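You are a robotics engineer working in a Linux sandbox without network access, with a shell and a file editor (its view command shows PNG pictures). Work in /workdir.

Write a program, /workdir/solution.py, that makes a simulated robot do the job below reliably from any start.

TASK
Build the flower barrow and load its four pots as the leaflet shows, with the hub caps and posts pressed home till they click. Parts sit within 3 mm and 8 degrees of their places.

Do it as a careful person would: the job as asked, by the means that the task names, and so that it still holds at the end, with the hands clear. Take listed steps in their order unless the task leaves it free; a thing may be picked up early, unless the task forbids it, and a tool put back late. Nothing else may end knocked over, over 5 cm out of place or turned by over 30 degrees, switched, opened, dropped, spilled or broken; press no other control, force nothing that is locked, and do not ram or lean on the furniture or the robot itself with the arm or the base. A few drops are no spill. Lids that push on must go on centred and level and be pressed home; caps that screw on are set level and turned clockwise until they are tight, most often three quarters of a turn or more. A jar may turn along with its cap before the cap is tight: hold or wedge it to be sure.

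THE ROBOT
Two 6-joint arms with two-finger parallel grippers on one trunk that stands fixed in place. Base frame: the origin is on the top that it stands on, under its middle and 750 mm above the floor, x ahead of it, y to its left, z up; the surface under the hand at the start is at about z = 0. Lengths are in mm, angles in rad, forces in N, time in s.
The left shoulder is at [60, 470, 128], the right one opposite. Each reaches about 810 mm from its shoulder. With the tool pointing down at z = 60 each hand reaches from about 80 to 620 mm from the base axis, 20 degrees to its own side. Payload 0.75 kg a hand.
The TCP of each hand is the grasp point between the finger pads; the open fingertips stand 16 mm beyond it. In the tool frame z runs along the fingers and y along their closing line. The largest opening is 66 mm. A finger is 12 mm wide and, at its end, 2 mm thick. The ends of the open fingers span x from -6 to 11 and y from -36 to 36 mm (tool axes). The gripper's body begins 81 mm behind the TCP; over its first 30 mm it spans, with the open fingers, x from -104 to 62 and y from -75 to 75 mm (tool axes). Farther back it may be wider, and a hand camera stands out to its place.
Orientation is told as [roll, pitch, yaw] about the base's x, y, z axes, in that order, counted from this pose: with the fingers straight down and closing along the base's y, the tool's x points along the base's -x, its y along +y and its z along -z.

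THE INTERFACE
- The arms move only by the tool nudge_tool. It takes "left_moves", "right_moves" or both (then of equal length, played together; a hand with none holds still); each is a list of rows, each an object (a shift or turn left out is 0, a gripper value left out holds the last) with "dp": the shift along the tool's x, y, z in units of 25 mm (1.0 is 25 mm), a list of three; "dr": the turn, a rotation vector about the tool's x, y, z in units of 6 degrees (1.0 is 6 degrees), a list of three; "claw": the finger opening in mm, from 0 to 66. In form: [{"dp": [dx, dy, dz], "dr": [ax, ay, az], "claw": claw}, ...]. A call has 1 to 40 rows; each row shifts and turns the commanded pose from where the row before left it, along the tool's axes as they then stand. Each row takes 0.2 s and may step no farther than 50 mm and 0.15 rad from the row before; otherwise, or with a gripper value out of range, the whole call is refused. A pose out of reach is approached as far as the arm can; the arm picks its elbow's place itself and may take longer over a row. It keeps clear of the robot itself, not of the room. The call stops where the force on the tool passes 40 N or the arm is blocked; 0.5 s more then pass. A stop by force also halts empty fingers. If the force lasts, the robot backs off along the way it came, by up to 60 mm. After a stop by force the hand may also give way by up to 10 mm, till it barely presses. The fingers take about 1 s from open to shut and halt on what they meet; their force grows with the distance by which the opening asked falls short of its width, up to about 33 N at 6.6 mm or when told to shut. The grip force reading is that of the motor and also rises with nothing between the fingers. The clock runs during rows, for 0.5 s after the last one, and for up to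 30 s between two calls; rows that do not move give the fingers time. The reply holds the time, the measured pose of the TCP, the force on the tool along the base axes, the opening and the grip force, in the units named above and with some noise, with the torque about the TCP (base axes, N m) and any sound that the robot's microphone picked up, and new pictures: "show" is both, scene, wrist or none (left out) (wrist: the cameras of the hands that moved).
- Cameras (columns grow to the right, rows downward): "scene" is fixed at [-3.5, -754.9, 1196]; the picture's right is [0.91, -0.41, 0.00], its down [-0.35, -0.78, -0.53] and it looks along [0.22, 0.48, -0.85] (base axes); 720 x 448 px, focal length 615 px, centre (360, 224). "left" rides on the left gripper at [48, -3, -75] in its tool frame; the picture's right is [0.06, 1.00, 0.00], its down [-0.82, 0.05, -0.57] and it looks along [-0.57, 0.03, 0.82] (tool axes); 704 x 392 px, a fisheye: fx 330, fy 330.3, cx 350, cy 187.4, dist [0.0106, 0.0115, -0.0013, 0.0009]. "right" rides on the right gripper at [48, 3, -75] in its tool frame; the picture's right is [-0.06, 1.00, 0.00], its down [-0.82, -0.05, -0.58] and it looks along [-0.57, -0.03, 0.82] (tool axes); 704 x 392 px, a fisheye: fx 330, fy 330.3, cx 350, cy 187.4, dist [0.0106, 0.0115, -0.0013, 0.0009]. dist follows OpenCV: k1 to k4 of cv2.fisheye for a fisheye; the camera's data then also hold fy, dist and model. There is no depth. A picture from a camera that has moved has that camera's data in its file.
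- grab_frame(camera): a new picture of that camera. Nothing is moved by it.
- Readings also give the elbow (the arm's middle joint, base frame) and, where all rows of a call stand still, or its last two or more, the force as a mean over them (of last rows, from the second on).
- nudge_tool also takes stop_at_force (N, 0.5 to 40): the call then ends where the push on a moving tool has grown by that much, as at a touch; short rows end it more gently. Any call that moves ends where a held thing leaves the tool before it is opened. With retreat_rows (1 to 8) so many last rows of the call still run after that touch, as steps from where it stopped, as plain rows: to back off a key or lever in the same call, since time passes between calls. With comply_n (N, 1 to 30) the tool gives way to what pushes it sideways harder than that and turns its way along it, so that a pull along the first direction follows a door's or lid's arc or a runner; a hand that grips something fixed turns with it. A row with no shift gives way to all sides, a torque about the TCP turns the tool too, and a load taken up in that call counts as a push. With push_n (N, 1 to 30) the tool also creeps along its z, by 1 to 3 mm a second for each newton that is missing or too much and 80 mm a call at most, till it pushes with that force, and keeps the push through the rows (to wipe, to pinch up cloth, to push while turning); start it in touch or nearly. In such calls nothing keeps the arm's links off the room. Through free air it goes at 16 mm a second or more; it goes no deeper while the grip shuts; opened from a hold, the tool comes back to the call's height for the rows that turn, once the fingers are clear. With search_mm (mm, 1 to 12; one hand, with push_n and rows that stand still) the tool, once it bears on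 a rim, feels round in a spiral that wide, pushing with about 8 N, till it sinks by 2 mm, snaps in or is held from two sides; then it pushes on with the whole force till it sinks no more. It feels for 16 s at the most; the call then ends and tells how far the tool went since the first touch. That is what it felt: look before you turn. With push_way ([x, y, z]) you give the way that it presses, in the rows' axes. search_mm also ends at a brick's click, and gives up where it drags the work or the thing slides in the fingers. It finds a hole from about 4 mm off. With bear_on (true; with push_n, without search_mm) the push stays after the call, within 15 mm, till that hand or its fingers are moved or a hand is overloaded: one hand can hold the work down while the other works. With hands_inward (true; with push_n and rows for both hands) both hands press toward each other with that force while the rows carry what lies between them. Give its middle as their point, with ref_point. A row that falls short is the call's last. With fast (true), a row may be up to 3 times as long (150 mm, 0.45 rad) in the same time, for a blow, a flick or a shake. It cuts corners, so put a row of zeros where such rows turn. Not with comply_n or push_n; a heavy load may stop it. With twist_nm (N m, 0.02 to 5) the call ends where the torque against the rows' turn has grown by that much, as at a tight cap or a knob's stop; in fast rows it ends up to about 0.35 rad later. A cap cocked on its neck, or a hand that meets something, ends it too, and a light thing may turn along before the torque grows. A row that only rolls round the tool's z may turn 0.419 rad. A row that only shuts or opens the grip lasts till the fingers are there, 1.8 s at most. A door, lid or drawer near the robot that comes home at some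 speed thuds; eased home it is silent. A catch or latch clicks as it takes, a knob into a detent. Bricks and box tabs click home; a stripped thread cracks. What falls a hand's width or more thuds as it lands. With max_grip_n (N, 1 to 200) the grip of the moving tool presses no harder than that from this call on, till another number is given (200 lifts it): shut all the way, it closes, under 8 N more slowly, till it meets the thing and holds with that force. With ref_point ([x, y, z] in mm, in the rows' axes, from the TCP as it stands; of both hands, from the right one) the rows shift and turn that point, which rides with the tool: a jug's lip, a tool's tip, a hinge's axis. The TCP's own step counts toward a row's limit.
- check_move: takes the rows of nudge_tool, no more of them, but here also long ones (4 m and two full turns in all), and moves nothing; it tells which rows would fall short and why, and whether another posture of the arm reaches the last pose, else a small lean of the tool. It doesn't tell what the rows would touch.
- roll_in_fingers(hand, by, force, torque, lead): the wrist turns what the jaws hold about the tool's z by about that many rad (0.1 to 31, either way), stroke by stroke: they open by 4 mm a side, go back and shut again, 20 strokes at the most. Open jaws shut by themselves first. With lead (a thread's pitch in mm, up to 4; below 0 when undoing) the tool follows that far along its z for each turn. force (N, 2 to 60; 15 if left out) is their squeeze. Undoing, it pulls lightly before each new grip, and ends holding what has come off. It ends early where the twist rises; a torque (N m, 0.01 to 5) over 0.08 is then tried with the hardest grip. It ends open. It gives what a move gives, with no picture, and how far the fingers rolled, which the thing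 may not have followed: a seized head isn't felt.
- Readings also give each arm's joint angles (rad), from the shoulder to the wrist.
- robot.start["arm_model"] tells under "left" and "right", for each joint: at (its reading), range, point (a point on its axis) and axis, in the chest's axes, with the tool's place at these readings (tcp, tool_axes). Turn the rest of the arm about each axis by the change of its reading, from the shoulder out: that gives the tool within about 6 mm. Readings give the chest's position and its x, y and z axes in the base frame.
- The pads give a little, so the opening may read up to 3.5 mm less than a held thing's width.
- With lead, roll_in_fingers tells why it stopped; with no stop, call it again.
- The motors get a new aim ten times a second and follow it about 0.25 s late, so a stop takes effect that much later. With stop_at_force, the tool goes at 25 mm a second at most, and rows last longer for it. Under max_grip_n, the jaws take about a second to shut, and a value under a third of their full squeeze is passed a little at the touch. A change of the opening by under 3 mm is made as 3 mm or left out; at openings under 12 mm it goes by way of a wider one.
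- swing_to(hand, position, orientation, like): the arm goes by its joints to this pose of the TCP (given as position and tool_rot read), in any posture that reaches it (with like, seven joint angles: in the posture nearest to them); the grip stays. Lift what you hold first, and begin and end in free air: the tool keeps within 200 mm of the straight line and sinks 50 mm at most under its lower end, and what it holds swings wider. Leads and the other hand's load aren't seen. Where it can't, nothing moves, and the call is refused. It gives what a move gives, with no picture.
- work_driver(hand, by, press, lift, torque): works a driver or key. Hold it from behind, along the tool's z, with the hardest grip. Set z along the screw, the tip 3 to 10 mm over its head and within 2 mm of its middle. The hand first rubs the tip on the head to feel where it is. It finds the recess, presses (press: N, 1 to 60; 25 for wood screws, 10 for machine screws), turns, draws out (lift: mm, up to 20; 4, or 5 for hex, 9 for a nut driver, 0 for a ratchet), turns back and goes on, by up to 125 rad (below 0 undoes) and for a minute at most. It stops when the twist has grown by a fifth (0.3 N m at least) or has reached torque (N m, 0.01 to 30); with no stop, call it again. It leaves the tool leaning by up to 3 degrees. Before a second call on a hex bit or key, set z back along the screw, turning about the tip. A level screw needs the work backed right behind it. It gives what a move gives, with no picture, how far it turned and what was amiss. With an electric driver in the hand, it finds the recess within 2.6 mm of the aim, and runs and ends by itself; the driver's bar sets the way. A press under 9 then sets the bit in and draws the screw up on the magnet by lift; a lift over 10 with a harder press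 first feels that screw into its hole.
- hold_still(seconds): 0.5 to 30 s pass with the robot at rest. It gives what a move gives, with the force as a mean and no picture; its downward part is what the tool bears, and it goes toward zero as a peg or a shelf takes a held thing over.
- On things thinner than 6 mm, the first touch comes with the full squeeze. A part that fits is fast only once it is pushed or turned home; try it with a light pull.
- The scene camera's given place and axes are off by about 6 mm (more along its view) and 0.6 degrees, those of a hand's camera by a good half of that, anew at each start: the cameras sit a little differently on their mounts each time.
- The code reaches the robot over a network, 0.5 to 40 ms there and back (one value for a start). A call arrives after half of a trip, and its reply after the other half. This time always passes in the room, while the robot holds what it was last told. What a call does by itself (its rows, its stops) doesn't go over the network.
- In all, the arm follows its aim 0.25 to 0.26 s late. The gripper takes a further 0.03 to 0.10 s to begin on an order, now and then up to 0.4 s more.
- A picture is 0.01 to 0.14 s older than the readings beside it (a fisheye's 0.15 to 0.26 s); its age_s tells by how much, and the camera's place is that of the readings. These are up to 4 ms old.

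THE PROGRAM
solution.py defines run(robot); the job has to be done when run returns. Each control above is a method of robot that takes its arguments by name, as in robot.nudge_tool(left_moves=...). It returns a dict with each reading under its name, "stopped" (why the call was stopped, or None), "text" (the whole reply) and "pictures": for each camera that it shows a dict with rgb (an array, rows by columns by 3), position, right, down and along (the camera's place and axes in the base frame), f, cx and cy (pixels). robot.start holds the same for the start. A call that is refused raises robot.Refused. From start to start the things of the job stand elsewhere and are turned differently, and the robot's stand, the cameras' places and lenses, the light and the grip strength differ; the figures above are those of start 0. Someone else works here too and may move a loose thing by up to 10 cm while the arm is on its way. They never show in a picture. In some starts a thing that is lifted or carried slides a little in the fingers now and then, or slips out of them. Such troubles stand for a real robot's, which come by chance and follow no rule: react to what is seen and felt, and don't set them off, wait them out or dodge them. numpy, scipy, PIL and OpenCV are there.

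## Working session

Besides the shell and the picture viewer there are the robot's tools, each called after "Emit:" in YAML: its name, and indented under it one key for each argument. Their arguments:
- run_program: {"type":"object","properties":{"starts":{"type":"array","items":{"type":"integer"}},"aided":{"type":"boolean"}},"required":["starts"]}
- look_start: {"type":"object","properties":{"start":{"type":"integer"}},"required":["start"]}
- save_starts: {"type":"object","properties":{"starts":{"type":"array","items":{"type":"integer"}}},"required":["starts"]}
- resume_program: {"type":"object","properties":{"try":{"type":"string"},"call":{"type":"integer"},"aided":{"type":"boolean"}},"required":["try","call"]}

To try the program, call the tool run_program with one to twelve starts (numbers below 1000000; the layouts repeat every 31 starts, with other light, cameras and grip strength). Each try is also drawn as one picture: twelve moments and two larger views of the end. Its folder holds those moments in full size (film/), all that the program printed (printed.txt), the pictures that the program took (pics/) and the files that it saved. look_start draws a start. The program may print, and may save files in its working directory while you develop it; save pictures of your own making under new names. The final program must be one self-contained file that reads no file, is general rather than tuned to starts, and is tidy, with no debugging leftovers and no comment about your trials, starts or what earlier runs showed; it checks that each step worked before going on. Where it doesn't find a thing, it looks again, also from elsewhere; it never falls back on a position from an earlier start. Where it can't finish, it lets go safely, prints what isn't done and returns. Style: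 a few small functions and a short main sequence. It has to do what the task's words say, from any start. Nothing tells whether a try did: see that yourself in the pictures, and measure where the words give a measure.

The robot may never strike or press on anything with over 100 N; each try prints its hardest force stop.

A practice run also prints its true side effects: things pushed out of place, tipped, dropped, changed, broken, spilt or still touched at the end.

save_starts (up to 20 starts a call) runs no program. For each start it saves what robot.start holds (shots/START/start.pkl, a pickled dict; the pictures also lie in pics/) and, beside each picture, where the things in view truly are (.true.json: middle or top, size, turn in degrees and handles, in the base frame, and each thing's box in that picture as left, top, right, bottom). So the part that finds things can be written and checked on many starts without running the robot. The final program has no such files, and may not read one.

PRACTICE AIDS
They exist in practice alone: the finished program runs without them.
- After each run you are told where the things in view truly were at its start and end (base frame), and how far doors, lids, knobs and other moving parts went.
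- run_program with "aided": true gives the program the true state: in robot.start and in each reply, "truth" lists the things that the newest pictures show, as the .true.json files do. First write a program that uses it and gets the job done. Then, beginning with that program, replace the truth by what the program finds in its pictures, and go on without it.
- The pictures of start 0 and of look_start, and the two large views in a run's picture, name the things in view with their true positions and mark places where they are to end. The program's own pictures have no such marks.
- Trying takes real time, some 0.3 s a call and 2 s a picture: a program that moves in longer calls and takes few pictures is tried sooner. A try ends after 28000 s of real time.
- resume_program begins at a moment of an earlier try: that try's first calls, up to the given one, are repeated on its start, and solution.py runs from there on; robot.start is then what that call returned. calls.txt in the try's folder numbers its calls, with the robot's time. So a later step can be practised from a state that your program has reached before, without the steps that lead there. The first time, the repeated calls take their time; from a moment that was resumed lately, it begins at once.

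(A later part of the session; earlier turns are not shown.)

Emit:
run_program:
  starts: [1,2,5,7,9,13,15,17,18,20,22,23]
  aided: true

```text
start 1: the program ran to its end; ended at 1519 s after 722 calls; force stops 0; side effects: barrow sign is still touched; picture: runs/022_start1/film.png
truly, at the start (base frame, mm): barrow body middle [353.0, 11.0, 27.0], turned 132.0 degrees; pink wheel middle [391.0, 317.0, 37.0], turned -78.0 degrees; picket rail middle [249.0, 247.0, 28.0], turned -78.0 degrees; pink wheel middle [408.0, 233.0, 37.0], turned -78.0 degrees; picket rail middle [293.0, 256.0, 28.0], turned -78.0 degrees; white flower pot middle [416.0, -464.0, 25.0], turned -160.0 degrees; blue flower pot middle [201.0, -404.0, 25.0], turned 80.0 degrees; yellow flower pot middle [235.0, -318.0, 25.0], turned -172.0 degrees; purple flower pot middle [254.0, -247.0, 25.0], turned 85.0 degrees; striped awning middle [418.0, -325.0, 12.0], turned -15.0 degrees; shop sign middle [358.0, 216.0, 28.0], turned -78.0 degrees; hub cap middle [178.0, 164.0, 8.0], turned 112.0 degrees; awning post middle [336.0, 321.0, 74.0], turned -78.0 degrees; hub cap middle [178.0, -162.0, 8.0], turned 137.0 degrees; awning post middle [347.0, 267.0, 74.0], turned -78.0 degrees; drilled block middle [323.0, 262.0, 10.0], turned -78.0 degrees
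truly, at the end (base frame, mm): barrow body middle [247.0, -18.0, 27.0], turned -34.0 degrees; pink wheel middle [153.0, -22.0, 29.0], turned -34.0 degrees; picket rail middle [212.0, -33.0, 62.0], turned 146.0 degrees; pink wheel middle [216.0, 71.0, 29.0], turned 146.0 degrees; picket rail middle [247.0, 20.0, 62.0], turned 146.0 degrees; white flower pot middle [167.0, 35.0, 70.0], turned -160.0 degrees; blue flower pot middle [210.0, 7.0, 70.0], turned -164.0 degrees; yellow flower pot middle [250.0, -21.0, 70.0], turned -179.0 degrees; purple flower pot middle [291.0, -49.0, 70.0], turned 89.0 degrees; striped awning middle [271.0, -266.0, 12.0], turned 0.0 degrees; shop sign middle [247.0, 421.0, 281.0], turned -179.0 degrees; hub cap middle [223.0, 81.0, 30.0], turned 146.0 degrees; awning post middle [319.0, -67.0, 108.0], turned -79.0 degrees; hub cap middle [146.0, -33.0, 30.0], turned -34.0 degrees; awning post middle [140.0, 54.0, 108.0], turned -79.0 degrees; little flower pot middle [325.0, 555.0, 19.0], turned -90.0 degrees
END | jobs 12 failed ['awning', 'sign'] calls 722 looks 170 t 1519 real 1406 cpu 59
pecks WWCCWBYPRRPP
troubles ["401:rail 1 isn't home", "532:body isn't where it was", "561:body isn't where it was", "575:body isn't where it was", "591:body isn't where it was", "603:body isn't where it was", "615:body isn't where it was", "631:body isn't where it was", "662:left arm can't reach its goal", "674:left arm can't reach its goal", "682:left arm can't reach its goal", "692:left arm can't reach its goal"]

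start 2: the program ran to its end; ended at 2065 s after 947 calls; force stops 0; side effects: barrow sign is still touched; picture: runs/022_start2/film.png
truly, at the start (base frame, mm): barrow body middle [334.0, -77.0, 27.0], turned -73.0 degrees; pink wheel middle [318.0, 231.0, 37.0], turned -116.0 degrees; picket rail middle [163.0, 261.0, 28.0], turned -116.0 degrees; pink wheel middle [280.0, 154.0, 37.0], turned -116.0 degrees; picket rail middle [203.0, 242.0, 28.0], turned -116.0 degrees; white flower pot middle [237.0, -509.0, 25.0], turned -62.0 degrees; blue flower pot middle [126.0, -108.0, 25.0], turned -173.0 degrees; yellow flower pot middle [210.0, -19.0, 25.0], turned -166.0 degrees; purple flower pot middle [182.0, -305.0, 25.0], turned -29.0 degrees; striped awning middle [395.0, -370.0, 12.0], turned -90.0 degrees; shop sign middle [230.0, 171.0, 28.0], turned -116.0 degrees; hub cap middle [280.0, -388.0, 8.0], turned -132.0 degrees; awning post middle [277.0, 267.0, 74.0], turned -116.0 degrees; hub cap middle [110.0, -362.0, 8.0], turned -28.0 degrees; awning post middle [253.0, 218.0, 74.0], turned -116.0 degrees; drilled block middle [230.0, 229.0, 10.0], turned -116.0 degrees
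truly, at the end (base frame, mm): barrow body middle [213.0, 13.0, 27.0], turned 167.0 degrees; pink wheel middle [300.0, 50.0, 29.0], turned 167.0 degrees; picket rail middle [240.0, 40.0, 62.0], turned 167.0 degrees; pink wheel middle [274.0, -59.0, 29.0], turned 167.0 degrees; picket rail middle [226.0, -22.0, 62.0], turned 167.0 degrees; white flower pot middle [306.0, -10.0, 70.0], turned 123.0 degrees; blue flower pot middle [257.0, 2.0, 70.0], turned -169.0 degrees; yellow flower pot middle [209.0, 13.0, 70.0], turned -10.0 degrees; purple flower pot middle [161.0, 26.0, 70.0], turned 167.0 degrees; striped awning middle [270.0, -263.0, 12.0], turned 180.0 degrees; shop sign middle [243.0, 423.0, 274.0], turned 1.0 degrees; hub cap middle [303.0, 63.0, 30.0], turned -13.0 degrees; awning post middle [128.0, 34.0, 108.0], turned -73.0 degrees; hub cap middle [271.0, -71.0, 30.0], turned -13.0 degrees; awning post middle [338.0, -16.0, 108.0], turned -88.0 degrees; little flower pot middle [275.0, 455.0, 19.0], turned -90.0 degrees
END | jobs 12 failed ['awning', 'sign'] calls 947 looks 228 t 2065 real 1833 cpu 92
pecks WWCCWBYPRrrrrRRPP
troubles ["63:yellow pot isn't where it was", "434:rail 1 isn't home", "462:body isn't where it was", "531:body isn't where it was", "564:left arm can't go straight to its goal", "616:rail 2 isn't home", "635:rail 2 isn't where it was", "739:body isn't where it was", "789:body isn't where it was", "801:body isn't where it was", "815:body isn't where it was", "827:body isn't where it was"]

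start 5: the program ran to its end; ended at 2001 s after 955 calls; force stops 0; side effects: none; picture: runs/022_start5/film.png
truly, at the start (base frame, mm): barrow body middle [229.0, -165.0, 27.0], turned 0.0 degrees; pink wheel middle [418.0, 120.0, 37.0], turned -95.0 degrees; picket rail middle [262.0, 93.0, 28.0], turned -95.0 degrees; pink wheel middle [410.0, 34.0, 37.0], turned -95.0 degrees; picket rail middle [307.0, 89.0, 28.0], turned -95.0 degrees; white flower pot middle [220.0, -248.0, 25.0], turned -119.0 degrees; blue flower pot middle [281.0, -85.0, 25.0], turned 100.0 degrees; yellow flower pot middle [82.0, -291.0, 25.0], turned -122.0 degrees; purple flower pot middle [370.0, -70.0, 25.0], turned 82.0 degrees; striped awning middle [327.0, -416.0, 12.0], turned -79.0 degrees; shop sign middle [357.0, 32.0, 28.0], turned -95.0 degrees; hub cap middle [213.0, -64.0, 8.0], turned 89.0 degrees; awning post middle [366.0, 139.0, 74.0], turned -95.0 degrees; hub cap middle [225.0, -449.0, 8.0], turned -107.0 degrees; awning post middle [361.0, 84.0, 74.0], turned -95.0 degrees; drilled block middle [337.0, 86.0, 10.0], turned -95.0 degrees
truly, at the end (base frame, mm): barrow body middle [209.0, -94.0, 27.0], turned -1.0 degrees; pink wheel middle [132.0, -150.0, 29.0], turned 179.0 degrees; picket rail middle [188.0, -125.0, 62.0], turned 179.0 degrees; pink wheel middle [134.0, -37.0, 29.0], turned -1.0 degrees; picket rail middle [189.0, -61.0, 62.0], turned -1.0 degrees; white flower pot middle [113.0, -93.0, 70.0], turned -116.0 degrees; blue flower pot middle [162.0, -93.0, 70.0], turned 174.0 degrees; yellow flower pot middle [213.0, -93.0, 70.0], turned 168.0 degrees; purple flower pot middle [262.0, -95.0, 70.0], turned 44.0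 degrees; striped awning middle [272.0, -265.0, 12.0], turned -1.0 degrees; shop sign middle [272.0, -265.0, 31.0], turned 179.0 degrees; hub cap middle [134.0, -24.0, 30.0], turned 179.0 degrees; awning post middle [296.0, -94.0, 108.0], turned -75.0 degrees; hub cap middle [132.0, -162.0, 30.0], turned -1.0 degrees; awning post middle [80.0, -92.0, 108.0], turned 90.0 degrees; flower barrow leaflet middle [570.0, -175.0, 133.0], turned -92.0 degrees
END | jobs 13 failed ['awning'] calls 955 looks 218 t 2001 real 1809 cpu 69
pecks WWCCWBYPrrrrRRRPPS
troubles ["9:left hand's views of the body don't agree", "516:rail 1 isn't home", "593:rail 2 isn't home", "648:rail 2 isn't home", "684:body isn't where it was", "704:body isn't where it was", "727:body isn't where it was", "809:body isn't where it was", "823:body isn't where it was", "837:body isn't where it was", "849:body isn't where it was", "863:body isn't where it was"]

start 7: the program ran to its end; ended at 1632 s after 767 calls; force stops 0; side effects: none; picture: runs/022_start7/film.png
truly, at the start (base frame, mm): barrow body middle [267.0, -83.0, 27.0], turned -97.0 degrees; pink wheel middle [316.0, 225.0, 37.0], turned -96.0 degrees; picket rail middle [160.0, 200.0, 28.0], turned -96.0 degrees; pink wheel middle [308.0, 140.0, 37.0], turned -96.0 degrees; picket rail middle [205.0, 196.0, 28.0], turned -96.0 degrees; white flower pot middle [161.0, -171.0, 25.0], turned -121.0 degrees; blue flower pot middle [184.0, -318.0, 25.0], turned -76.0 degrees; yellow flower pot middle [303.0, -378.0, 25.0], turned 105.0 degrees; purple flower pot middle [219.0, -474.0, 25.0], turned 80.0 degrees; striped awning middle [500.0, -339.0, 12.0], turned -94.0 degrees; shop sign middle [254.0, 139.0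, 28.0], turned -96.0 degrees; hub cap middle [360.0, -464.0, 8.0], turned 96.0 degrees; awning post middle [265.0, 245.0, 74.0], turned -96.0 degrees; hub cap middle [252.0, -255.0, 8.0], turned -99.0 degrees; awning post middle [260.0, 190.0, 74.0], turned -96.0 degrees; flower barrow leaflet middle [492.0, 41.0, 133.0], turned -87.0 degrees
truly, at the end (base frame, mm): barrow body middle [230.0, -8.0, 27.0], turned 16.0 degrees; pink wheel middle [173.0, -83.0, 29.0], turned 16.0 degrees; picket rail middle [219.0, -44.0, 62.0], turned -164.0 degrees; pink wheel middle [141.0, 25.0, 29.0], turned 16.0 degrees; picket rail middle [200.0, 17.0, 62.0], turned -164.0 degrees; white flower pot middle [138.0, -35.0, 70.0], turned -121.0 degrees; blue flower pot middle [185.0, -22.0, 70.0], turned -112.0 degrees; yellow flower pot middle [233.0, -7.0, 70.0], turned 106.0 degrees; purple flower pot middle [281.0, 7.0, 70.0], turned -61.0 degrees; striped awning middle [272.0, -267.0, 12.0], turned 0.0 degrees; shop sign middle [272.0, -266.0, 31.0], turned 180.0 degrees; hub cap middle [177.0, -95.0, 30.0], turned 16.0 degrees; awning post middle [313.0, 17.0, 108.0], turned -104.0 degrees; hub cap middle [138.0, 37.0, 30.0], turned 16.0 degrees; awning post middle [106.0, -44.0, 108.0], turned -133.0 degrees; drilled block middle [235.0, 192.0, 10.0], turned -96.0 degrees
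END | jobs 13 failed ['awning'] calls 767 looks 174 t 1632 real 1533 cpu 54
pecks WWCCWBYPRrrrrrrrrRPPS
troubles ["387:body isn't where it was", "501:rail 2 didn't go in", "513:body isn't where it was", "619:body isn't where it was", "634:body isn't where it was", "649:body isn't where it was", "662:body isn't where it was", "675:body isn't where it was", "689:body isn't where it was", "702:body isn't where it was"]

start 9: the program ran to its end; ended at 1604 s after 735 calls; force stops 0; side effects: barrow sign is still touched; picture: runs/022_start9/film.png
truly, at the start (base frame, mm): barrow body middle [250.0, -26.0, 27.0], turned 2.0 degrees; pink wheel middle [361.0, 247.0, 37.0], turned -55.0 degrees; picket rail middle [259.0, 127.0, 28.0], turned -55.0 degrees; pink wheel middle [410.0, 177.0, 37.0], turned -55.0 degrees; picket rail middle [296.0, 153.0, 28.0], turned -55.0 degrees; white flower pot middle [365.0, -516.0, 25.0], turned -141.0 degrees; blue flower pot middle [188.0, -122.0, 25.0], turned -3.0 degrees; yellow flower pot middle [111.0, -191.0, 25.0], turned -132.0 degrees; purple flower pot middle [203.0, -312.0, 25.0], turned 6.0 degrees; striped awning middle [397.0, -255.0, 12.0], turned -77.0 degrees; shop sign middle [370.0, 141.0, 28.0], turned -55.0 degrees; hub cap middle [326.0, -415.0, 8.0], turned 22.0 degrees; awning post middle [309.0, 229.0, 74.0], turned -55.0 degrees; hub cap middle [227.0, -525.0, 8.0], turned 157.0 degrees; awning post middle [341.0, 184.0, 74.0], turned -55.0 degrees; drilled block middle [320.0, 170.0, 10.0], turned -55.0 degrees
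truly, at the end (base frame, mm): barrow body middle [228.0, -14.0, 27.0], turned -17.0 degrees; pink wheel middle [139.0, -46.0, 29.0], turned -16.0 degrees; picket rail middle [198.0, -38.0, 62.0], turned 163.0 degrees; pink wheel middle [171.0, 62.0, 29.0], turned -17.0 degrees; picket rail middle [217.0, 23.0, 62.0], turned 163.0 degrees; white flower pot middle [136.0, 13.0, 70.0], turned -139.0 degrees; blue flower pot middle [183.0, -2.0, 70.0], turned 1.0 degrees; yellow flower pot middle [231.0, -16.0, 70.0], turned -138.0 degrees; purple flower pot middle [279.0, -31.0, 70.0], turned 7.0 degrees; striped awning middle [267.0, -264.0, 12.0], turned 0.0 degrees; shop sign middle [237.0, 422.0, 276.0], turned 1.0 degrees; hub cap middle [175.0, 74.0, 30.0], turned -17.0 degrees; awning post middle [311.0, -40.0, 108.0], turned 11.0 degrees; hub cap middle [135.0, -58.0, 30.0], turned 163.0 degrees; awning post middle [104.0, 23.0, 108.0], turned -63.0 degrees; little flower pot middle [275.0, 455.0, 19.0], turned -90.0 degrees
END | jobs 12 failed ['awning', 'sign'] calls 735 looks 169 t 1604 real 1510 cpu 75
pecks WWCcCWBYPRRPP
troubles ["404:rail 1 isn't home", "427:body isn't where it was", "543:body isn't where it was", "555:body isn't where it was", "567:body isn't where it was", "581:body isn't where it was", "601:body isn't where it was", '615:right arm was stopped in row 12 (right hand): ', "642:body isn't where it was", "676:left arm can't reach its goal", "686:left arm can't reach its goal", "696:left arm can't reach its goal"]

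start 13: the program ran to its end; ended at 1848 s after 826 calls; force stops 0; side effects: barrow awning on the floor; picture: runs/022_start13/film.png
truly, at the start (base frame, mm): barrow body middle [230.0, 37.0, 27.0], turned -105.0 degrees; pink wheel middle [383.0, 353.0, 37.0], turned -97.0 degrees; picket rail middle [226.0, 331.0, 28.0], turned -97.0 degrees; pink wheel middle [373.0, 268.0, 37.0], turned -97.0 degrees; picket rail middle [271.0, 326.0, 28.0], turned -97.0 degrees; white flower pot middle [52.0, -228.0, 25.0], turned 65.0 degrees; blue flower pot middle [412.0, -90.0, 25.0], turned -31.0 degrees; yellow flower pot middle [96.0, -148.0, 25.0], turned -143.0 degrees; purple flower pot middle [334.0, -298.0, 25.0], turned 17.0 degrees; striped awning middle [506.0, -337.0, 12.0], turned 24.0 degrees; shop sign middle [320.0, 268.0, 28.0], turned -97.0 degrees; hub cap middle [185.0, -330.0, 8.0], turned -97.0 degrees; awning post middle [332.0, 374.0, 74.0], turned -97.0 degrees; hub cap middle [198.0, -413.0, 8.0], turned -86.0 degrees; awning post middle [326.0, 319.0, 74.0], turned -97.0 degrees; drilled block middle [301.0, 322.0, 10.0], turned -97.0 degrees
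truly, at the end (base frame, mm): barrow body middle [225.0, 8.0, 27.0], turned -19.0 degrees; pink wheel middle [135.0, -21.0, 29.0], turned -19.0 degrees; picket rail middle [195.0, -15.0, 62.0], turned -19.0 degrees; pink wheel middle [171.0, 86.0, 29.0], turned -19.0 degrees; picket rail middle [215.0, 46.0, 62.0], turned 161.0 degrees; white flower pot middle [134.0, 38.0, 70.0], turned 55.0 degrees; blue flower pot middle [181.0, 22.0, 70.0], turned -32.0 degrees; yellow flower pot middle [228.0, 6.0, 70.0], turned -146.0 degrees; purple flower pot middle [275.0, -10.0, 70.0], turned 19.0 degrees; shop sign middle [318.0, 268.0, 28.0], turned -97.0 degrees; hub cap middle [175.0, 98.0, 30.0], turned 161.0 degrees; awning post middle [307.0, -20.0, 108.0], turned 161.0 degrees; hub cap middle [131.0, -33.0, 30.0], turned -19.0 degrees; awning post middle [103.0, 49.0, 108.0], turned -169.0 degrees; drilled block middle [299.0, 323.0, 10.0], turned -97.0 degrees; flower barrow leaflet middle [583.0, -5.0, 133.0], turned -90.0 degrees
EXC Trouble("the awning can't be found") | jobs 12 failed ['awning'] calls 826 looks 215 t 1848 real 1574 cpu 81
pecks WWCCWBYPRrrrrRPP
troubles ['162:right arm was stopped in row 37 (right hand): ', "467:body isn't where it was", "577:body isn't where it was", "589:body isn't where it was", '600:right arm was stopped in row 10 (right hand): ', "638:awning isn't where it was", "683:awning can't be found", "727:awning can't be found", "773:awning can't be found", "826:awning can't be found"]

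start 15: the program ran to its end; ended at 2638 s after 1401 calls; force stops 0; side effects: barrow rail is still touched; picture: runs/022_start15/film.png
truly, at the start (base frame, mm): barrow body middle [357.0, -79.0, 27.0], turned -174.0 degrees; pink wheel middle [304.0, 171.0, 37.0], turned -107.0 degrees; picket rail middle [146.0, 178.0, 28.0], turned -107.0 degrees; pink wheel middle [279.0, 89.0, 37.0], turned -107.0 degrees; picket rail middle [189.0, 165.0, 28.0], turned -107.0 degrees; white flower pot middle [276.0, -286.0, 25.0], turned 145.0 degrees; blue flower pot middle [111.0, -60.0, 25.0], turned -80.0 degrees; yellow flower pot middle [246.0, -187.0, 25.0], turned 78.0 degrees; purple flower pot middle [376.0, -442.0, 25.0], turned 176.0 degrees; striped awning middle [545.0, -273.0, 12.0], turned 174.0 degrees; shop sign middle [227.0, 99.0, 28.0], turned -107.0 degrees; hub cap middle [177.0, -117.0, 8.0], turned 66.0 degrees; awning post middle [258.0, 201.0, 74.0], turned -107.0 degrees; hub cap middle [313.0, -162.0, 8.0], turned 84.0 degrees; awning post middle [242.0, 148.0, 74.0], turned -107.0 degrees; drilled block middle [218.0, 156.0, 10.0], turned -107.0 degrees
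truly, at the end (base frame, mm): barrow body middle [400.0, -101.0, 27.0], turned 173.0 degrees; pink wheel middle [481.0, -54.0, 29.0], turned -7.0 degrees; picket rail middle [282.0, -421.0, 16.0], turned 180.0 degrees; pink wheel middle [469.0, -166.0, 29.0], turned -7.0 degrees; picket rail middle [292.0, -422.0, 259.0], turned 179.0 degrees; white flower pot middle [495.0, -113.0, 70.0], turned 108.0 degrees; blue flower pot middle [444.0, -105.0, 72.0], turned -37.0 degrees; yellow flower pot middle [395.0, -102.0, 70.0], turned -36.0 degrees; purple flower pot middle [345.0, -96.0, 70.0], turned 120.0 degrees; striped awning middle [545.0, -273.0, 12.0], turned 174.0 degrees; shop sign middle [226.0, 97.0, 28.0], turned -107.0 degrees; hub cap middle [483.0, -42.0, 30.0], turned 173.0 degrees; awning post middle [257.0, 200.0, 74.0], turned -107.0 degrees; awning post middle [241.0, 147.0, 74.0], turned -107.0 degrees; drilled block middle [217.0, 154.0, 10.0], turned -107.0 degrees
EXC KeyboardInterrupt('call limit') | jobs 8 failed ['rail 1'] calls 1401 looks 274 t 2638 real 2660 cpu 133
pecks WWCCWBYPrrrrrrrrrrrrrrrrrrrrrrrrrrrrrrrrrrrrrrrrrrrrrrrrrrrrrrrr
troubles ["227:cap 2 isn't home", "242:cap 2 isn't where it was", "280:cap 2 isn't home", "435:right arm can't go straight to its goal", "578:rail 1 didn't go in", "709:rail 1 didn't go in", '718:e is no room to work on the barrow', "851:rail 1 didn't go in", '860:e is no room to work on the barrow', '870:e is no room to work on the barrow', "1026:rail 2 didn't go in", "1144:rail 2 didn't go in"]

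start 17: the program ran to its end; ended at 1602 s after 791 calls; force stops 0; side effects: barrow sign is still touched; picture: runs/022_start17/film.png
truly, at the start (base frame, mm): barrow body middle [331.0, -43.0, 27.0], turned 80.0 degrees; pink wheel middle [338.0, 410.0, 37.0], turned -54.0 degrees; picket rail middle [239.0, 287.0, 28.0], turned -54.0 degrees; pink wheel middle [389.0, 341.0, 37.0], turned -54.0 degrees; picket rail middle [275.0, 314.0, 28.0], turned -54.0 degrees; white flower pot middle [63.0, -84.0, 25.0], turned 11.0 degrees; blue flower pot middle [410.0, -263.0, 25.0], turned -110.0 degrees; yellow flower pot middle [281.0, -235.0, 25.0], turned 53.0 degrees; purple flower pot middle [177.0, -41.0, 25.0], turned 119.0 degrees; striped awning middle [424.0, -400.0, 12.0], turned -2.0 degrees; shop sign middle [350.0, 304.0, 28.0], turned -54.0 degrees; hub cap middle [424.0, -147.0, 8.0], turned 60.0 degrees; awning post middle [287.0, 390.0, 74.0], turned -54.0 degrees; hub cap middle [103.0, -199.0, 8.0], turned 12.0 degrees; awning post middle [319.0, 346.0, 74.0], turned -54.0 degrees; flower barrow leaflet middle [560.0, 95.0, 133.0], turned -92.0 degrees
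truly, at the end (base frame, mm): barrow body middle [247.0, -16.0, 27.0], turned -33.0 degrees; pink wheel middle [153.0, -23.0, 29.0], turned 147.0 degrees; picket rail middle [212.0, -31.0, 62.0], turned 147.0 degrees; pink wheel middle [213.0, 72.0, 29.0], turned 148.0 degrees; picket rail middle [246.0, 23.0, 62.0], turned 148.0 degrees; white flower pot middle [166.0, 35.0, 70.0], turned 12.0 degrees; blue flower pot middle [208.0, 8.0, 70.0], turned -113.0 degrees; yellow flower pot middle [250.0, -19.0, 70.0], turned 54.0 degrees; purple flower pot middle [292.0, -46.0, 70.0], turned 170.0 degrees; striped awning middle [273.0, -264.0, 12.0], turned 1.0 degrees; shop sign middle [244.0, 420.0, 272.0], turned 0.0 degrees; hub cap middle [220.0, 83.0, 30.0], turned 148.0 degrees; awning post middle [320.0, -63.0, 108.0], turned -139.0 degrees; hub cap middle [146.0, -33.0, 30.0], turned -32.0 degrees; awning post middle [138.0, 53.0, 108.0], turned -48.0 degrees; drilled block middle [297.0, 327.0, 10.0], turned -54.0 degrees
END | jobs 12 failed ['awning', 'sign'] calls 791 looks 173 t 1602 real 1513 cpu 59
pecks WWCCWBYPRrrrrRPP
troubles ["597:body isn't where it was", "609:body isn't where it was", "621:body isn't where it was", "635:body isn't where it was", "649:body isn't where it was", "668:body isn't where it was", "688:body isn't where it was", "722:left arm can't reach its goal", "734:left arm can't reach its goal", "742:left arm can't reach its goal", "750:left arm can't reach its goal", "772:left arm can't reach its goal"]

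start 18: the program ran to its end; ended at 1584 s after 745 calls; force stops 0; side effects: barrow sign is still touched; picture: runs/022_start18/film.png
truly, at the start (base frame, mm): barrow body middle [405.0, -33.0, 27.0], turned 91.0 degrees; pink wheel middle [321.0, 266.0, 37.0], turned -110.0 degrees; picket rail middle [163.0, 280.0, 28.0], turned -110.0 degrees; pink wheel middle [291.0, 185.0, 37.0], turned -110.0 degrees; picket rail middle [205.0, 265.0, 28.0], turned -110.0 degrees; white flower pot middle [537.0, -325.0, 25.0], turned -161.0 degrees; blue flower pot middle [143.0, 16.0, 25.0], turned -121.0 degrees; yellow flower pot middle [212.0, -441.0, 25.0], turned 151.0 degrees; purple flower pot middle [257.0, -185.0, 25.0], turned 71.0 degrees; striped awning middle [436.0, -339.0, 12.0], turned -88.0 degrees; shop sign middle [239.0, 197.0, 28.0], turned -110.0 degrees; hub cap middle [149.0, -225.0, 8.0], turned -139.0 degrees; awning post middle [276.0, 298.0, 74.0], turned -110.0 degrees; hub cap middle [196.0, -160.0, 8.0], turned 92.0 degrees; awning post middle [257.0, 246.0, 74.0], turned -110.0 degrees; drilled block middle [234.0, 255.0, 10.0], turned -110.0 degrees
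truly, at the end (base frame, mm): barrow body middle [227.0, 4.0, 27.0], turned 162.0 degrees; pink wheel middle [317.0, 34.0, 29.0], turned 162.0 degrees; picket rail middle [257.0, 28.0, 62.0], turned 162.0 degrees; pink wheel middle [282.0, -73.0, 29.0], turned 162.0 degrees; picket rail middle [237.0, -33.0, 62.0], turned 162.0 degrees; white flower pot middle [318.0, -26.0, 70.0], turned 112.0 degrees; blue flower pot middle [270.0, -11.0, 70.0], turned -161.0 degrees; yellow flower pot middle [223.0, 4.0, 70.0], turned -88.0 degrees; purple flower pot middle [176.0, 20.0, 70.0], turned 71.0 degrees; striped awning middle [267.0, -262.0, 12.0], turned 0.0 degrees; shop sign middle [235.0, 420.0, 274.0], turned 0.0 degrees; hub cap middle [278.0, -85.0, 30.0], turned 162.0 degrees; awning post middle [144.0, 31.0, 108.0], turned -123.0 degrees; hub cap middle [321.0, 46.0, 30.0], turned 162.0 degrees; awning post middle [350.0, -36.0, 108.0], turned -33.0 degrees; little flower pot middle [325.0, 505.0, 19.0], turned -90.0 degrees
END | jobs 12 failed ['awning', 'sign'] calls 745 looks 166 t 1584 real 1486 cpu 65
pecks WWCCWBYPrRRPPA
troubles ["408:rail 1 isn't home", "538:body isn't where it was", "550:body isn't where it was", "564:body isn't where it was", '570:right arm was stopped in row 6 (right hand): t', '607:awning lies askew in the fingers', "645:body isn't where it was", "657:body isn't where it was", "687:left arm can't reach its goal", "697:left arm can't reach its goal", "705:left arm can't reach its goal", "713:left arm can't reach its goal"]

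start 20: the program ran to its end; ended at 1472 s after 673 calls; force stops 0; side effects: none; picture: runs/022_start20/film.png
truly, at the start (base frame, mm): barrow body middle [260.0, 88.0, 27.0], turned 159.0 degrees; pink wheel middle [296.0, 384.0, 37.0], turned -64.0 degrees; picket rail middle [175.0, 281.0, 28.0], turned -64.0 degrees; pink wheel middle [333.0, 307.0, 37.0], turned -64.0 degrees; picket rail middle [216.0, 301.0, 28.0], turned -64.0 degrees; white flower pot middle [174.0, -81.0, 25.0], turned 176.0 degrees; blue flower pot middle [-8.0, -349.0, 25.0], turned -19.0 degrees; yellow flower pot middle [224.0, -311.0, 25.0], turned 157.0 degrees; purple flower pot middle [317.0, -125.0, 25.0], turned 2.0 degrees; striped awning middle [395.0, -168.0, 12.0], turned -90.0 degrees; shop sign middle [288.0, 278.0, 28.0], turned -64.0 degrees; hub cap middle [484.0, -199.0, 8.0], turned 57.0 degrees; awning post middle [241.0, 374.0, 74.0], turned -64.0 degrees; hub cap middle [236.0, -448.0, 8.0], turned 176.0 degrees; awning post middle [265.0, 325.0, 74.0], turned -64.0 degrees; drilled block middle [243.0, 314.0, 10.0], turned -64.0 degrees
truly, at the end (base frame, mm): barrow body middle [221.0, 41.0, 27.0], turned -180.0 degrees; pink wheel middle [297.0, 97.0, 29.0], turned 0.0 degrees; picket rail middle [242.0, 73.0, 62.0], turned 180.0 degrees; pink wheel middle [297.0, -15.0, 29.0], turned 0.0 degrees; picket rail middle [242.0, 9.0, 62.0], turned -180.0 degrees; white flower pot middle [316.0, 41.0, 70.0], turned -75.0 degrees; blue flower pot middle [266.0, 40.0, 70.0], turned 52.0 degrees; yellow flower pot middle [217.0, 40.0, 70.0], turned -174.0 degrees; purple flower pot middle [167.0, 40.0, 70.0], turned -1.0 degrees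; striped awning middle [242.0, 41.0, 160.0], turned 0.0 degrees; shop sign middle [241.0, 42.0, 179.0], turned -180.0 degrees; hub cap middle [297.0, 110.0, 30.0], turned -180.0 degrees; awning post middle [134.0, 41.0, 108.0], turned -32.0 degrees; hub cap middle [297.0, -28.0, 30.0], turned 0.0 degrees; awning post middle [350.0, 41.0, 108.0], turned -135.0 degrees; flower barrow leaflet middle [557.0, 88.0, 133.0], turned -85.0 degrees
END | jobs 14 failed [] calls 673 looks 155 t 1472 real 1333 cpu 53
pecks WWcCCWBYPRRPPAS
troubles ['196:right hand would meet the table', "457:rail 1 isn't home", "472:rail 1 isn't where it was", "517:rail 2 isn't home"]

start 22: the program ran to its end; ended at 1721 s after 787 calls; force stops 0; side effects: barrow sign is still touched; picture: runs/022_start22/film.png
truly, at the start (base frame, mm): barrow body middle [338.0, 73.0, 27.0], turned -5.0 degrees; pink wheel middle [296.0, 357.0, 37.0], turned -56.0 degrees; picket rail middle [191.0, 238.0, 28.0], turned -56.0 degrees; pink wheel middle [344.0, 285.0, 37.0], turned -56.0 degrees; picket rail middle [228.0, 263.0, 28.0], turned -56.0 degrees; white flower pot middle [412.0, -43.0, 25.0], turned -3.0 degrees; blue flower pot middle [289.0, -23.0, 25.0], turned -152.0 degrees; yellow flower pot middle [399.0, -135.0, 25.0], turned 114.0 degrees; purple flower pot middle [169.0, -44.0, 25.0], turned 70.0 degrees; striped awning middle [391.0, -375.0, 12.0], turned -116.0 degrees; shop sign middle [303.0, 250.0, 28.0], turned -56.0 degrees; hub cap middle [281.0, -419.0, 8.0], turned 22.0 degrees; awning post middle [244.0, 340.0, 74.0], turned -56.0 degrees; hub cap middle [216.0, -105.0, 8.0], turned 178.0 degrees; awning post middle [274.0, 294.0, 74.0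], turned -56.0 degrees; drilled block middle [253.0, 280.0, 10.0], turned -56.0 degrees
truly, at the end (base frame, mm): barrow body middle [217.0, -12.0, 27.0], turned -1.0 degrees; pink wheel middle [140.0, -67.0, 29.0], turned 179.0 degrees; picket rail middle [195.0, -43.0, 62.0], turned 179.0 degrees; pink wheel middle [142.0, 46.0, 29.0], turned -1.0 degrees; picket rail middle [196.0, 21.0, 62.0], turned 179.0 degrees; white flower pot middle [121.0, -11.0, 70.0], turned 7.0 degrees; blue flower pot middle [170.0, -12.0, 70.0], turned 39.0 degrees; yellow flower pot middle [220.0, -13.0, 70.0], turned 115.0 degrees; purple flower pot middle [270.0, -13.0, 70.0], turned -62.0 degrees; striped awning middle [273.0, -266.0, 12.0], turned 179.0 degrees; shop sign middle [257.0, 416.0, 274.0], turned 0.0 degrees; hub cap middle [139.0, -79.0, 30.0], turned -1.0 degrees; awning post middle [304.0, -14.0, 108.0], turned -122.0 degrees; hub cap middle [142.0, 59.0, 30.0], turned -1.0 degrees; awning post middle [88.0, -9.0, 108.0], turned -107.0 degrees; drilled block middle [255.0, 281.0, 10.0], turned -56.0 degrees
END | jobs 12 failed ['awning', 'sign'] calls 787 looks 179 t 1721 real 1577 cpu 66
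pecks WWCcCWBYPRRPP
troubles ['275:right hand would meet the table', "485:body isn't where it was", "598:body isn't where it was", "612:body isn't where it was", "624:body isn't where it was", "638:body isn't where it was", "657:body isn't where it was", "671:body isn't where it was", "687:body isn't where it was", "719:left arm can't reach its goal", "729:left arm can't reach its goal", "737:left arm can't reach its goal"]

start 23: the program ran to its end; ended at 2363 s after 1045 calls; force stops 0; side effects: barrow sign is still touched; picture: runs/022_start23/film.png
truly, at the start (base frame, mm): barrow body middle [174.0, 124.0, 27.0], turned 177.0 degrees; pink wheel middle [315.0, 355.0, 37.0], turned -76.0 degrees; picket rail middle [176.0, 279.0, 28.0], turned -76.0 degrees; pink wheel middle [335.0, 271.0, 37.0], turned -76.0 degrees; picket rail middle [220.0, 290.0, 28.0], turned -76.0 degrees; white flower pot middle [263.0, -326.0, 25.0], turned -82.0 degrees; blue flower pot middle [218.0, -19.0, 25.0], turned -15.0 degrees; yellow flower pot middle [202.0, -93.0, 25.0], turned -96.0 degrees; purple flower pot middle [356.0, 16.0, 25.0], turned -149.0 degrees; striped awning middle [418.0, -394.0, 12.0], turned -114.0 degrees; shop sign middle [285.0, 253.0, 28.0], turned -76.0 degrees; hub cap middle [160.0, -246.0, 8.0], turned 44.0 degrees; awning post middle [260.0, 357.0, 74.0], turned -76.0 degrees; hub cap middle [97.0, -325.0, 8.0], turned -16.0 degrees; awning post middle [273.0, 303.0, 74.0], turned -76.0 degrees; drilled block middle [249.0, 297.0, 10.0], turned -76.0 degrees
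truly, at the end (base frame, mm): barrow body middle [230.0, -25.0, 27.0], turned -28.0 degrees; pink wheel middle [136.0, -40.0, 30.0], turned -29.0 degrees; picket rail middle [196.0, -44.0, 62.0], turned 152.0 degrees; pink wheel middle [188.0, 60.0, 29.0], turned 152.0 degrees; picket rail middle [225.0, 13.0, 62.0], turned 152.0 degrees; white flower pot middle [144.0, 19.0, 70.0], turned -84.0 degrees; blue flower pot middle [189.0, -5.0, 70.0], turned -179.0 degrees; yellow flower pot middle [233.0, -26.0, 70.0], turned 177.0 degrees; purple flower pot middle [277.0, -51.0, 70.0], turned 122.0 degrees; striped awning middle [144.0, -131.0, 12.0], turned -41.0 degrees; shop sign middle [240.0, 418.0, 279.0], turned -180.0 degrees; hub cap middle [194.0, 71.0, 30.0], turned 152.0 degrees; awning post middle [307.0, -65.0, 108.0], turned -147.0 degrees; hub cap middle [130.0, -51.0, 30.0], turned -30.0 degrees; awning post middle [115.0, 35.0, 108.0], turned -73.0 degrees; drilled block middle [248.0, 297.0, 10.0], turned -76.0 degrees
END | jobs 12 failed ['awning', 'sign'] calls 1045 looks 288 t 2363 real 1932 cpu 113
pecks WwwWCCWBYPRRPpP
troubles ["257:cap 1 isn't home", "483:rail 1 isn't home", "536:rail 2 isn't home", '646:right arm was stopped in row 22 (right hand): ', "702:awning can't be found", "751:awning can't be found", "799:awning can't be found", "847:awning can't be found", "891:awning can't be found", "931:awning can't be found", "982:left arm can't reach its goal", "997:left arm can't reach its goal"]
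```

```bash
cd /workdir; ls; wc -l src/*.py dev/barrow.py; cat build.sh
```

```text
build.sh
crop.py
dev
lg.py
lr.sh
lv.sh
mm.py
mont.py
pics
runs
sheet.py
shots
solution.py
src
src_012
src_019
src_022
src_v1
start0
sv.py
tab.py
v
   106 src/a_geometry.py
   209 src/b_shapes.py
   144 src/c_vision.py
   244 src/d_arm.py
   268 src/e_things.py
   139 src/fa_seeing.py
   197 src/fb_finding.py
   292 src/g_skills.py
   271 src/h_plans.py
   113 src/i_main.py
  1983 dev/barrow.py
  3966 total
cd /workdir; cat src/[a-z]*_*.py > dev/barrow.py
```

```bash
cd /workdir; cat src/g_skills.py
```

```text
# ---------------------------------------------------------------- handling

RISE = 1.2  # how far a hand rides up when it presses sideways


def backed_off(tool, share=1.0):
    return shift(z=22 * share) @ tool @ shift(z=-28 * share)


def eyeing(tool):
    """The pose from which the camera sees what the fingers are to take."""
    return shift(z=20) @ tool @ shift(16, 0, -45)


def take_poses(tool):
    return [tool, backed_off(tool, 0.5), eyeing(tool)]


def put_poses(kind, place, hold):
    """The tool's poses with the part in its place, before it, and after letting go."""
    return [place @ hold, shift(z=40) @ place @ shift(z=kind.depth + 11) @ hold, backed_off(place @ hold)]


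def ease(arm, room, poses, opening):
    """How well the hand can take these poses, by clearance, joint range and past troubles; below 0 it can't."""
    joints = [arm.backward(pose) for pose in poses] if poses[0][2, 2] < -0.4 else [None]
    room_to_move = min(map(comfort, joints))
    if room_to_move < 0 or abs(np.diff(joints, axis=0)).max() > 0.7:
        return -1.0
    hand, gap = hand_balls(min(OPEN, round(opening))), min(14.0, *map(foot_gap, poses))
    for q in joints:
        balls = arm.balls(q, hand)
        gap = min(gap, room.gap(balls, fine=True, table=False))
        if gap < 0 or (balls[:, 2] < balls[:, 3] - 1).any():
            return -1.0
    troubles = sum(norm(joints[0] - other) < 0.5 for other in arm.shunned)
    return (gap + 30 * min(room_to_move, 0.45) - 4 * poses[0][2, 2]) * 0.7 ** troubles


def take_hold(cell, arm, part, hold, width):
    """Closes the fingers on a part, with the tool at this pose in the part's axes."""
    if arm.claw != OPEN:
        arm.set_claw(OPEN)
    part.ground()
    cell.handled = part
    cell.travel(arm, eyeing(part.pose @ hold))
    view = arm.look()
    carried = isinstance(part.parent, Thing) and sight(cell, view, part.parent, LOOSE, 10).good
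    if not sight(cell, view, part, NUDGED if carried else LOOSE, 5 if carried else 10, alone=True).good:
        raise Trouble(f"the {part.name} isn't where it was")
    opening = min(OPEN, width + part.kind.play)
    if opening < OPEN:
        arm.set_claw(opening)
    arm.settle(backed_off(part.pose @ hold, 0.45), 2, 2, lax=Z)
    arm.settle(part.pose @ hold, 1.6, 3)
    arm.set_claw(0)
    if not max(0.5, width - 5) < arm.width < width + 4:
        withdraw(arm, opening)
        raise Trouble(f"the fingers didn't close on the {part.name}")
    part.put(part.pose, arm)
    part.local = shift(y=-apply(part.local @ hold, PINCH)[1]) @ part.local


def lift(arm):
    arm.slide(shift(z=14) @ arm.pose, 4, free=False, rest=0)
    arm.slide(shift(z=25) @ arm.pose)


def withdraw(arm, opening):
    arm.set_claw(min(OPEN, opening))
    arm.slide(backed_off(arm.pose, 0.5), 6, free=False, rest=0)
    arm.slide(backed_off(arm.pose, 0.8))


def set_down(cell, arm, thing, spot):
    def tool(height):
        return shift(z=height) @ spot @ inverse(thing.local)

    cell.travel(arm, tool(22))
    sight_load(cell, arm.look(), thing)
    arm.settle(tool(6), 2.5, 2)
    arm.slide(tool(-1.5), 3, free=False)
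    thing.put(shift(*(thing.pose - spot)[:2, 3]) @ spot, None)
    withdraw(arm, arm.width + 7)


def shed(cell, arm):
    """Lowers what a hand holds onto a free spot till it touches, and lets go; the thing then counts as lost."""
    thing, hand, room = cell.load(arm), cell.laden_hand(arm), Room(cell.standing())
    tools = [shift(x, -y * arm.side, hand[:, 2].max() + 30) @ DOWN for x, y in product(range(200, 450, 40), range(100, 450, 40))]
    cell.travel(arm, max(tools, key=lambda tool: min(90, room.gap(move_balls(tool, hand), table=False)) - apart(tool, arm.pose) / 50))
    arm.push(-Z, 4, 28)
    arm.relax()
    thing.put(level(thing.pose), None)
    thing.lost = True
    withdraw(arm, OPEN)


def steady(cell, arm, hold, force):
    """Presses on the deck with shut fingertips, and keeps pressing."""
    body = cell["body"]
    if arm.claw != OPEN:
        arm.set_claw(OPEN)
    cell.travel(arm, backed_off(body.pose @ hold, 1.5))
    if not sight(cell, arm.look(), body, LOOSE, 15).good:
        raise Trouble("the body isn't where it was")
    arm.set_claw(0)
    arm.settle(shift(z=8) @ body.pose @ hold, 2.5, 2)
    arm.slide(body.pose @ hold, 3, free=False, rest=0)
    arm.push(-Z, force, 12, bear_on=True)


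class Fitting:
    """A part on its way into its seat on a base."""

    def __init__(self, cell, job):
        self.cell, self.job, self.part, self.base = cell, job, cell[job.name], cell[job.base]
        self.kind, self.misses, self.witnessed = self.part.kind, [], False
        self.clicks = sum(cell[j.name].kind.snaps for j in JOBS[:JOBS.index(job) + 1])

    @property
    def arm(self):
        return self.part.parent

    @property
    def place(self):
        return self.base.pose @ self.job.seat

    @property
    def inward(self):
        return -self.place[:3, 2]

    @property
    def pegs(self):
        return apply(self.part.local, self.kind.pegs)

    @property
    def clicked(self):
        """Whether all push fits up to this one have been heard to click home."""
        return len(self.cell.clicks) >= self.clicks

    def tool(self, out, aside=(0, 0), skew=0.0):
        """The tool's pose with the part so far out of its seat."""
        return self.place @ shift(*aside, out) @ spin("z", skew) @ inverse(self.part.local)

    def offsets(self):
        """Where the pegs are, in the seat's axes, from where they belong."""
        return apply(inverse(self.place) @ self.part.pose, self.kind.pegs) - self.kind.pegs

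    def entered(self):
        offsets, upright = self.offsets(), -self.inward @ self.part.pose[:3, 2] > 0.95
        return upright and offsets[:, 2].max() < self.kind.depth - 3.5 and norm(offsets[:, :2]).max() < 4

    def lodged(self):
        """Tells whether the part, left to itself, has its pegs in their holes; it is then given the axes of its seat."""
        if self.part.parent in self.cell.arms:
            return False
        self.part.local = self.part.local @ max(self.kind.spins, key=lambda s: (inverse(self.place) @ self.part.pose @ s).trace())
        if self.entered():
            self.part.put(self.part.pose, self.base)
        return self.entered()

    def look(self):
        """Corrects how the part lies in the fingers and where the base is."""
        view = self.arm.look()
        held = sight_load(self.cell, view, self.part, *(WITNESSED, ()) if self.witnessed else ())
        base = sight(self.cell, view, self.base, NUDGED)
        if base.quality < 0.65:
            base = sight(self.cell, view, self.base, LOOSE, 16)
        if not (base.good or base.hidden):
            raise Trouble(f"the {self.base.name} isn't where it was")
        if held.quality < 0.3:
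            raise Trouble(f"the {self.part.name} lies askew in the fingers")

    def witness(self):
        """Has the other hand look across the part, which its own camera sees end on."""
        cell, across = self.cell, self.arm.pose[:3, 1]
        view = look_at(cell, self.part, [self.arm.mate], (200, 320), lambda tool: abs(across @ (tool @ self.arm.mount)[:3, 2]))
        fit = search(cell, view, self.base, ROUGH, 10)
        if fit.good:
            view.pose = self.base.pose @ inverse(fit.pose) @ view.pose
            self.witnessed = sight_load(cell, view, self.part, (5, 0.2, 2, 0.5, 4, 0.2), (4, 8)).good
        cell.park(self.arm.mate)

    def approach(self):
        """Brings the part near its seat, where the camera sees both."""
        toward = np.sign((self.arm.shoulder - self.place[:3, 3]) @ self.place[:3, 1])
        self.witnessed, self.misses = False, []
        self.cell.travel(self.arm, shift(z=32) @ self.tool(self.kind.depth + 11, (0, 75 * toward * (self.kind is AWNING))))
        view = self.arm.look()
        seen = sight_load(self.cell, view, self.part).good
        if not sight(self.cell, view, self.base, LOOSE, 16).good:
            raise Trouble(f"the {self.base.name} isn't where it was")
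        if self.kind is AWNING:
            self.arm.slide(self.tool(self.kind.depth + 30))
        if self.kind in (RAIL, SIGN):
            self.witness()
        if not (seen or self.witnessed):
            raise Trouble(f"the {self.part.name} lies askew in the fingers")

    def doubt(self):
        """How far off the pegs may be across their holes: most of all along the camera's sight."""
        ray = unit(apply(inverse(self.place), self.arm.view.pose[:3, 3]) - self.kind.pegs.mean(0))[:2]
        return 1.4 * np.eye(2) + np.outer(ray, ray)

    def likeliest(self):
        """Where the hole most likely is, given where the pegs have missed it."""
        grid = np.array(list(product(np.arange(-3.9, 4, 0.3), repeat=2)))
        odds = np.exp(-norm(grid @ np.linalg.inv(self.doubt())) ** 2 / 1.5)
        for miss in self.misses:
            odds *= 1 - 0.7 * np.exp(-norm(grid - miss) ** 2 / 1.5)
        return grid[odds.argmax()]

    def peck(self):
        """Sets the pegs on their holes, presses and wiggles; tells whether they went in."""
        arm, depth, up = self.arm, self.kind.depth, Z @ self.place[:3, :2]
        aside, push = self.likeliest(), self.job.touch * self.inward
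        for out in (11, 7.5, 4.5):
            arm.slide(self.tool(depth + out, aside))
        self.look()
        arm.settle(self.tool(depth + 2.5, aside), 0.9, 4, self.pegs, self.inward)
        aside = aside - RISE * up
        touch, skew = self.tool(depth - 2, aside), 1.2 * (len(self.kind.pegs) > 1)
        arm.press([(self.tool(depth + 0.5, aside), 0 * push)] + [(touch, k * push) for k in (0, 0.3, 0.6, 1)], self.pegs.mean(0))
        tried = self.offsets()[:, :2].mean(0)
        ring = [self.tool(depth - 2, aside + self.doubt() @ [cos(a), sin(a)], skew * sin(a * 1.5)) for a in np.arange(1, 12) * pi / 4]
        for poses in ring[:6], ring[6:] + [touch]:
            if not self.entered():
                arm.press([(pose, push) for pose in poses], self.pegs.mean(0))
        if self.kind.snaps:
            arm.push(self.inward, 7, 6, comply_n=2)
        self.look()
        if self.entered() or self.kind.snaps and self.clicked:
            return True
        self.misses.append(tried)
        self.back_out()
        return False

    def back_out(self):
        """Draws the part clear of its seat, if it is near."""
        offsets = self.offsets()
        if norm(offsets).min() < self.kind.depth + 12:
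            self.arm.relax()
            self.arm.slide(shift(*self.inward * min(-2, offsets[:, 2].min() - self.kind.depth - 6)) @ self.arm.pose, 4, free=False)

    def insert(self):
        """Finds the holes with the pegs, in a few rounds of tries."""
        for _ in range(2):
            self.approach()
            if any(self.peck() for _ in range(4)):
                return
        raise Trouble(f"the {self.part.name} didn't go in")

    def push_home(self):
        """Pushes the part in, ever harder, till it is home and the push fits have clicked."""
        for attempt in range(3):
            self.arm.push(self.inward, 18 + 5 * attempt if self.kind.snaps or not self.clicked else 4 + 3 * attempt, comply_n=2)
            self.look()
            if self.clicked and (self.kind.snaps or self.offsets()[:, 2].max() < 1.5):
                break

    def let_go(self):
        arm = self.arm
        arm.relax()
        self.part.homes.append((self.base, self.job.seat))
        self.part.put(self.place if self.kind.snaps and self.clicked else self.part.pose, self.base)
        withdraw(arm, arm.width + 7)

    def fit(self, lodged):
        """Takes the held part home and lets go; after a trouble it leaves the part clear of its seat, or home."""
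        try:
            if not lodged:
                self.insert()
            self.push_home()
        except Trouble:
            if not (self.kind.snaps and self.clicked):
                self.back_out()
                raise
        self.let_go()

    def seated(self, arm=None):
        """Looks whether the part sits in its place, first with this hand from where it is."""
        cell, part, kind = self.cell, self.part, self.kind
        for attempt in range(3):
            view = arm.look() if arm and not attempt else look_at(cell, part, [arm] if arm else cell.arms)
            if sight(cell, view, self.base, LOOSE, 10).good and sight(cell, view, part, SEATED, 6, alone=True).good:
                if abs(self.offsets()).max() < 2.2 and -self.inward @ part.pose[:3, 2] > cos(radians(5)):
                    part.local = self.job.seat
                    return True
        return False
```

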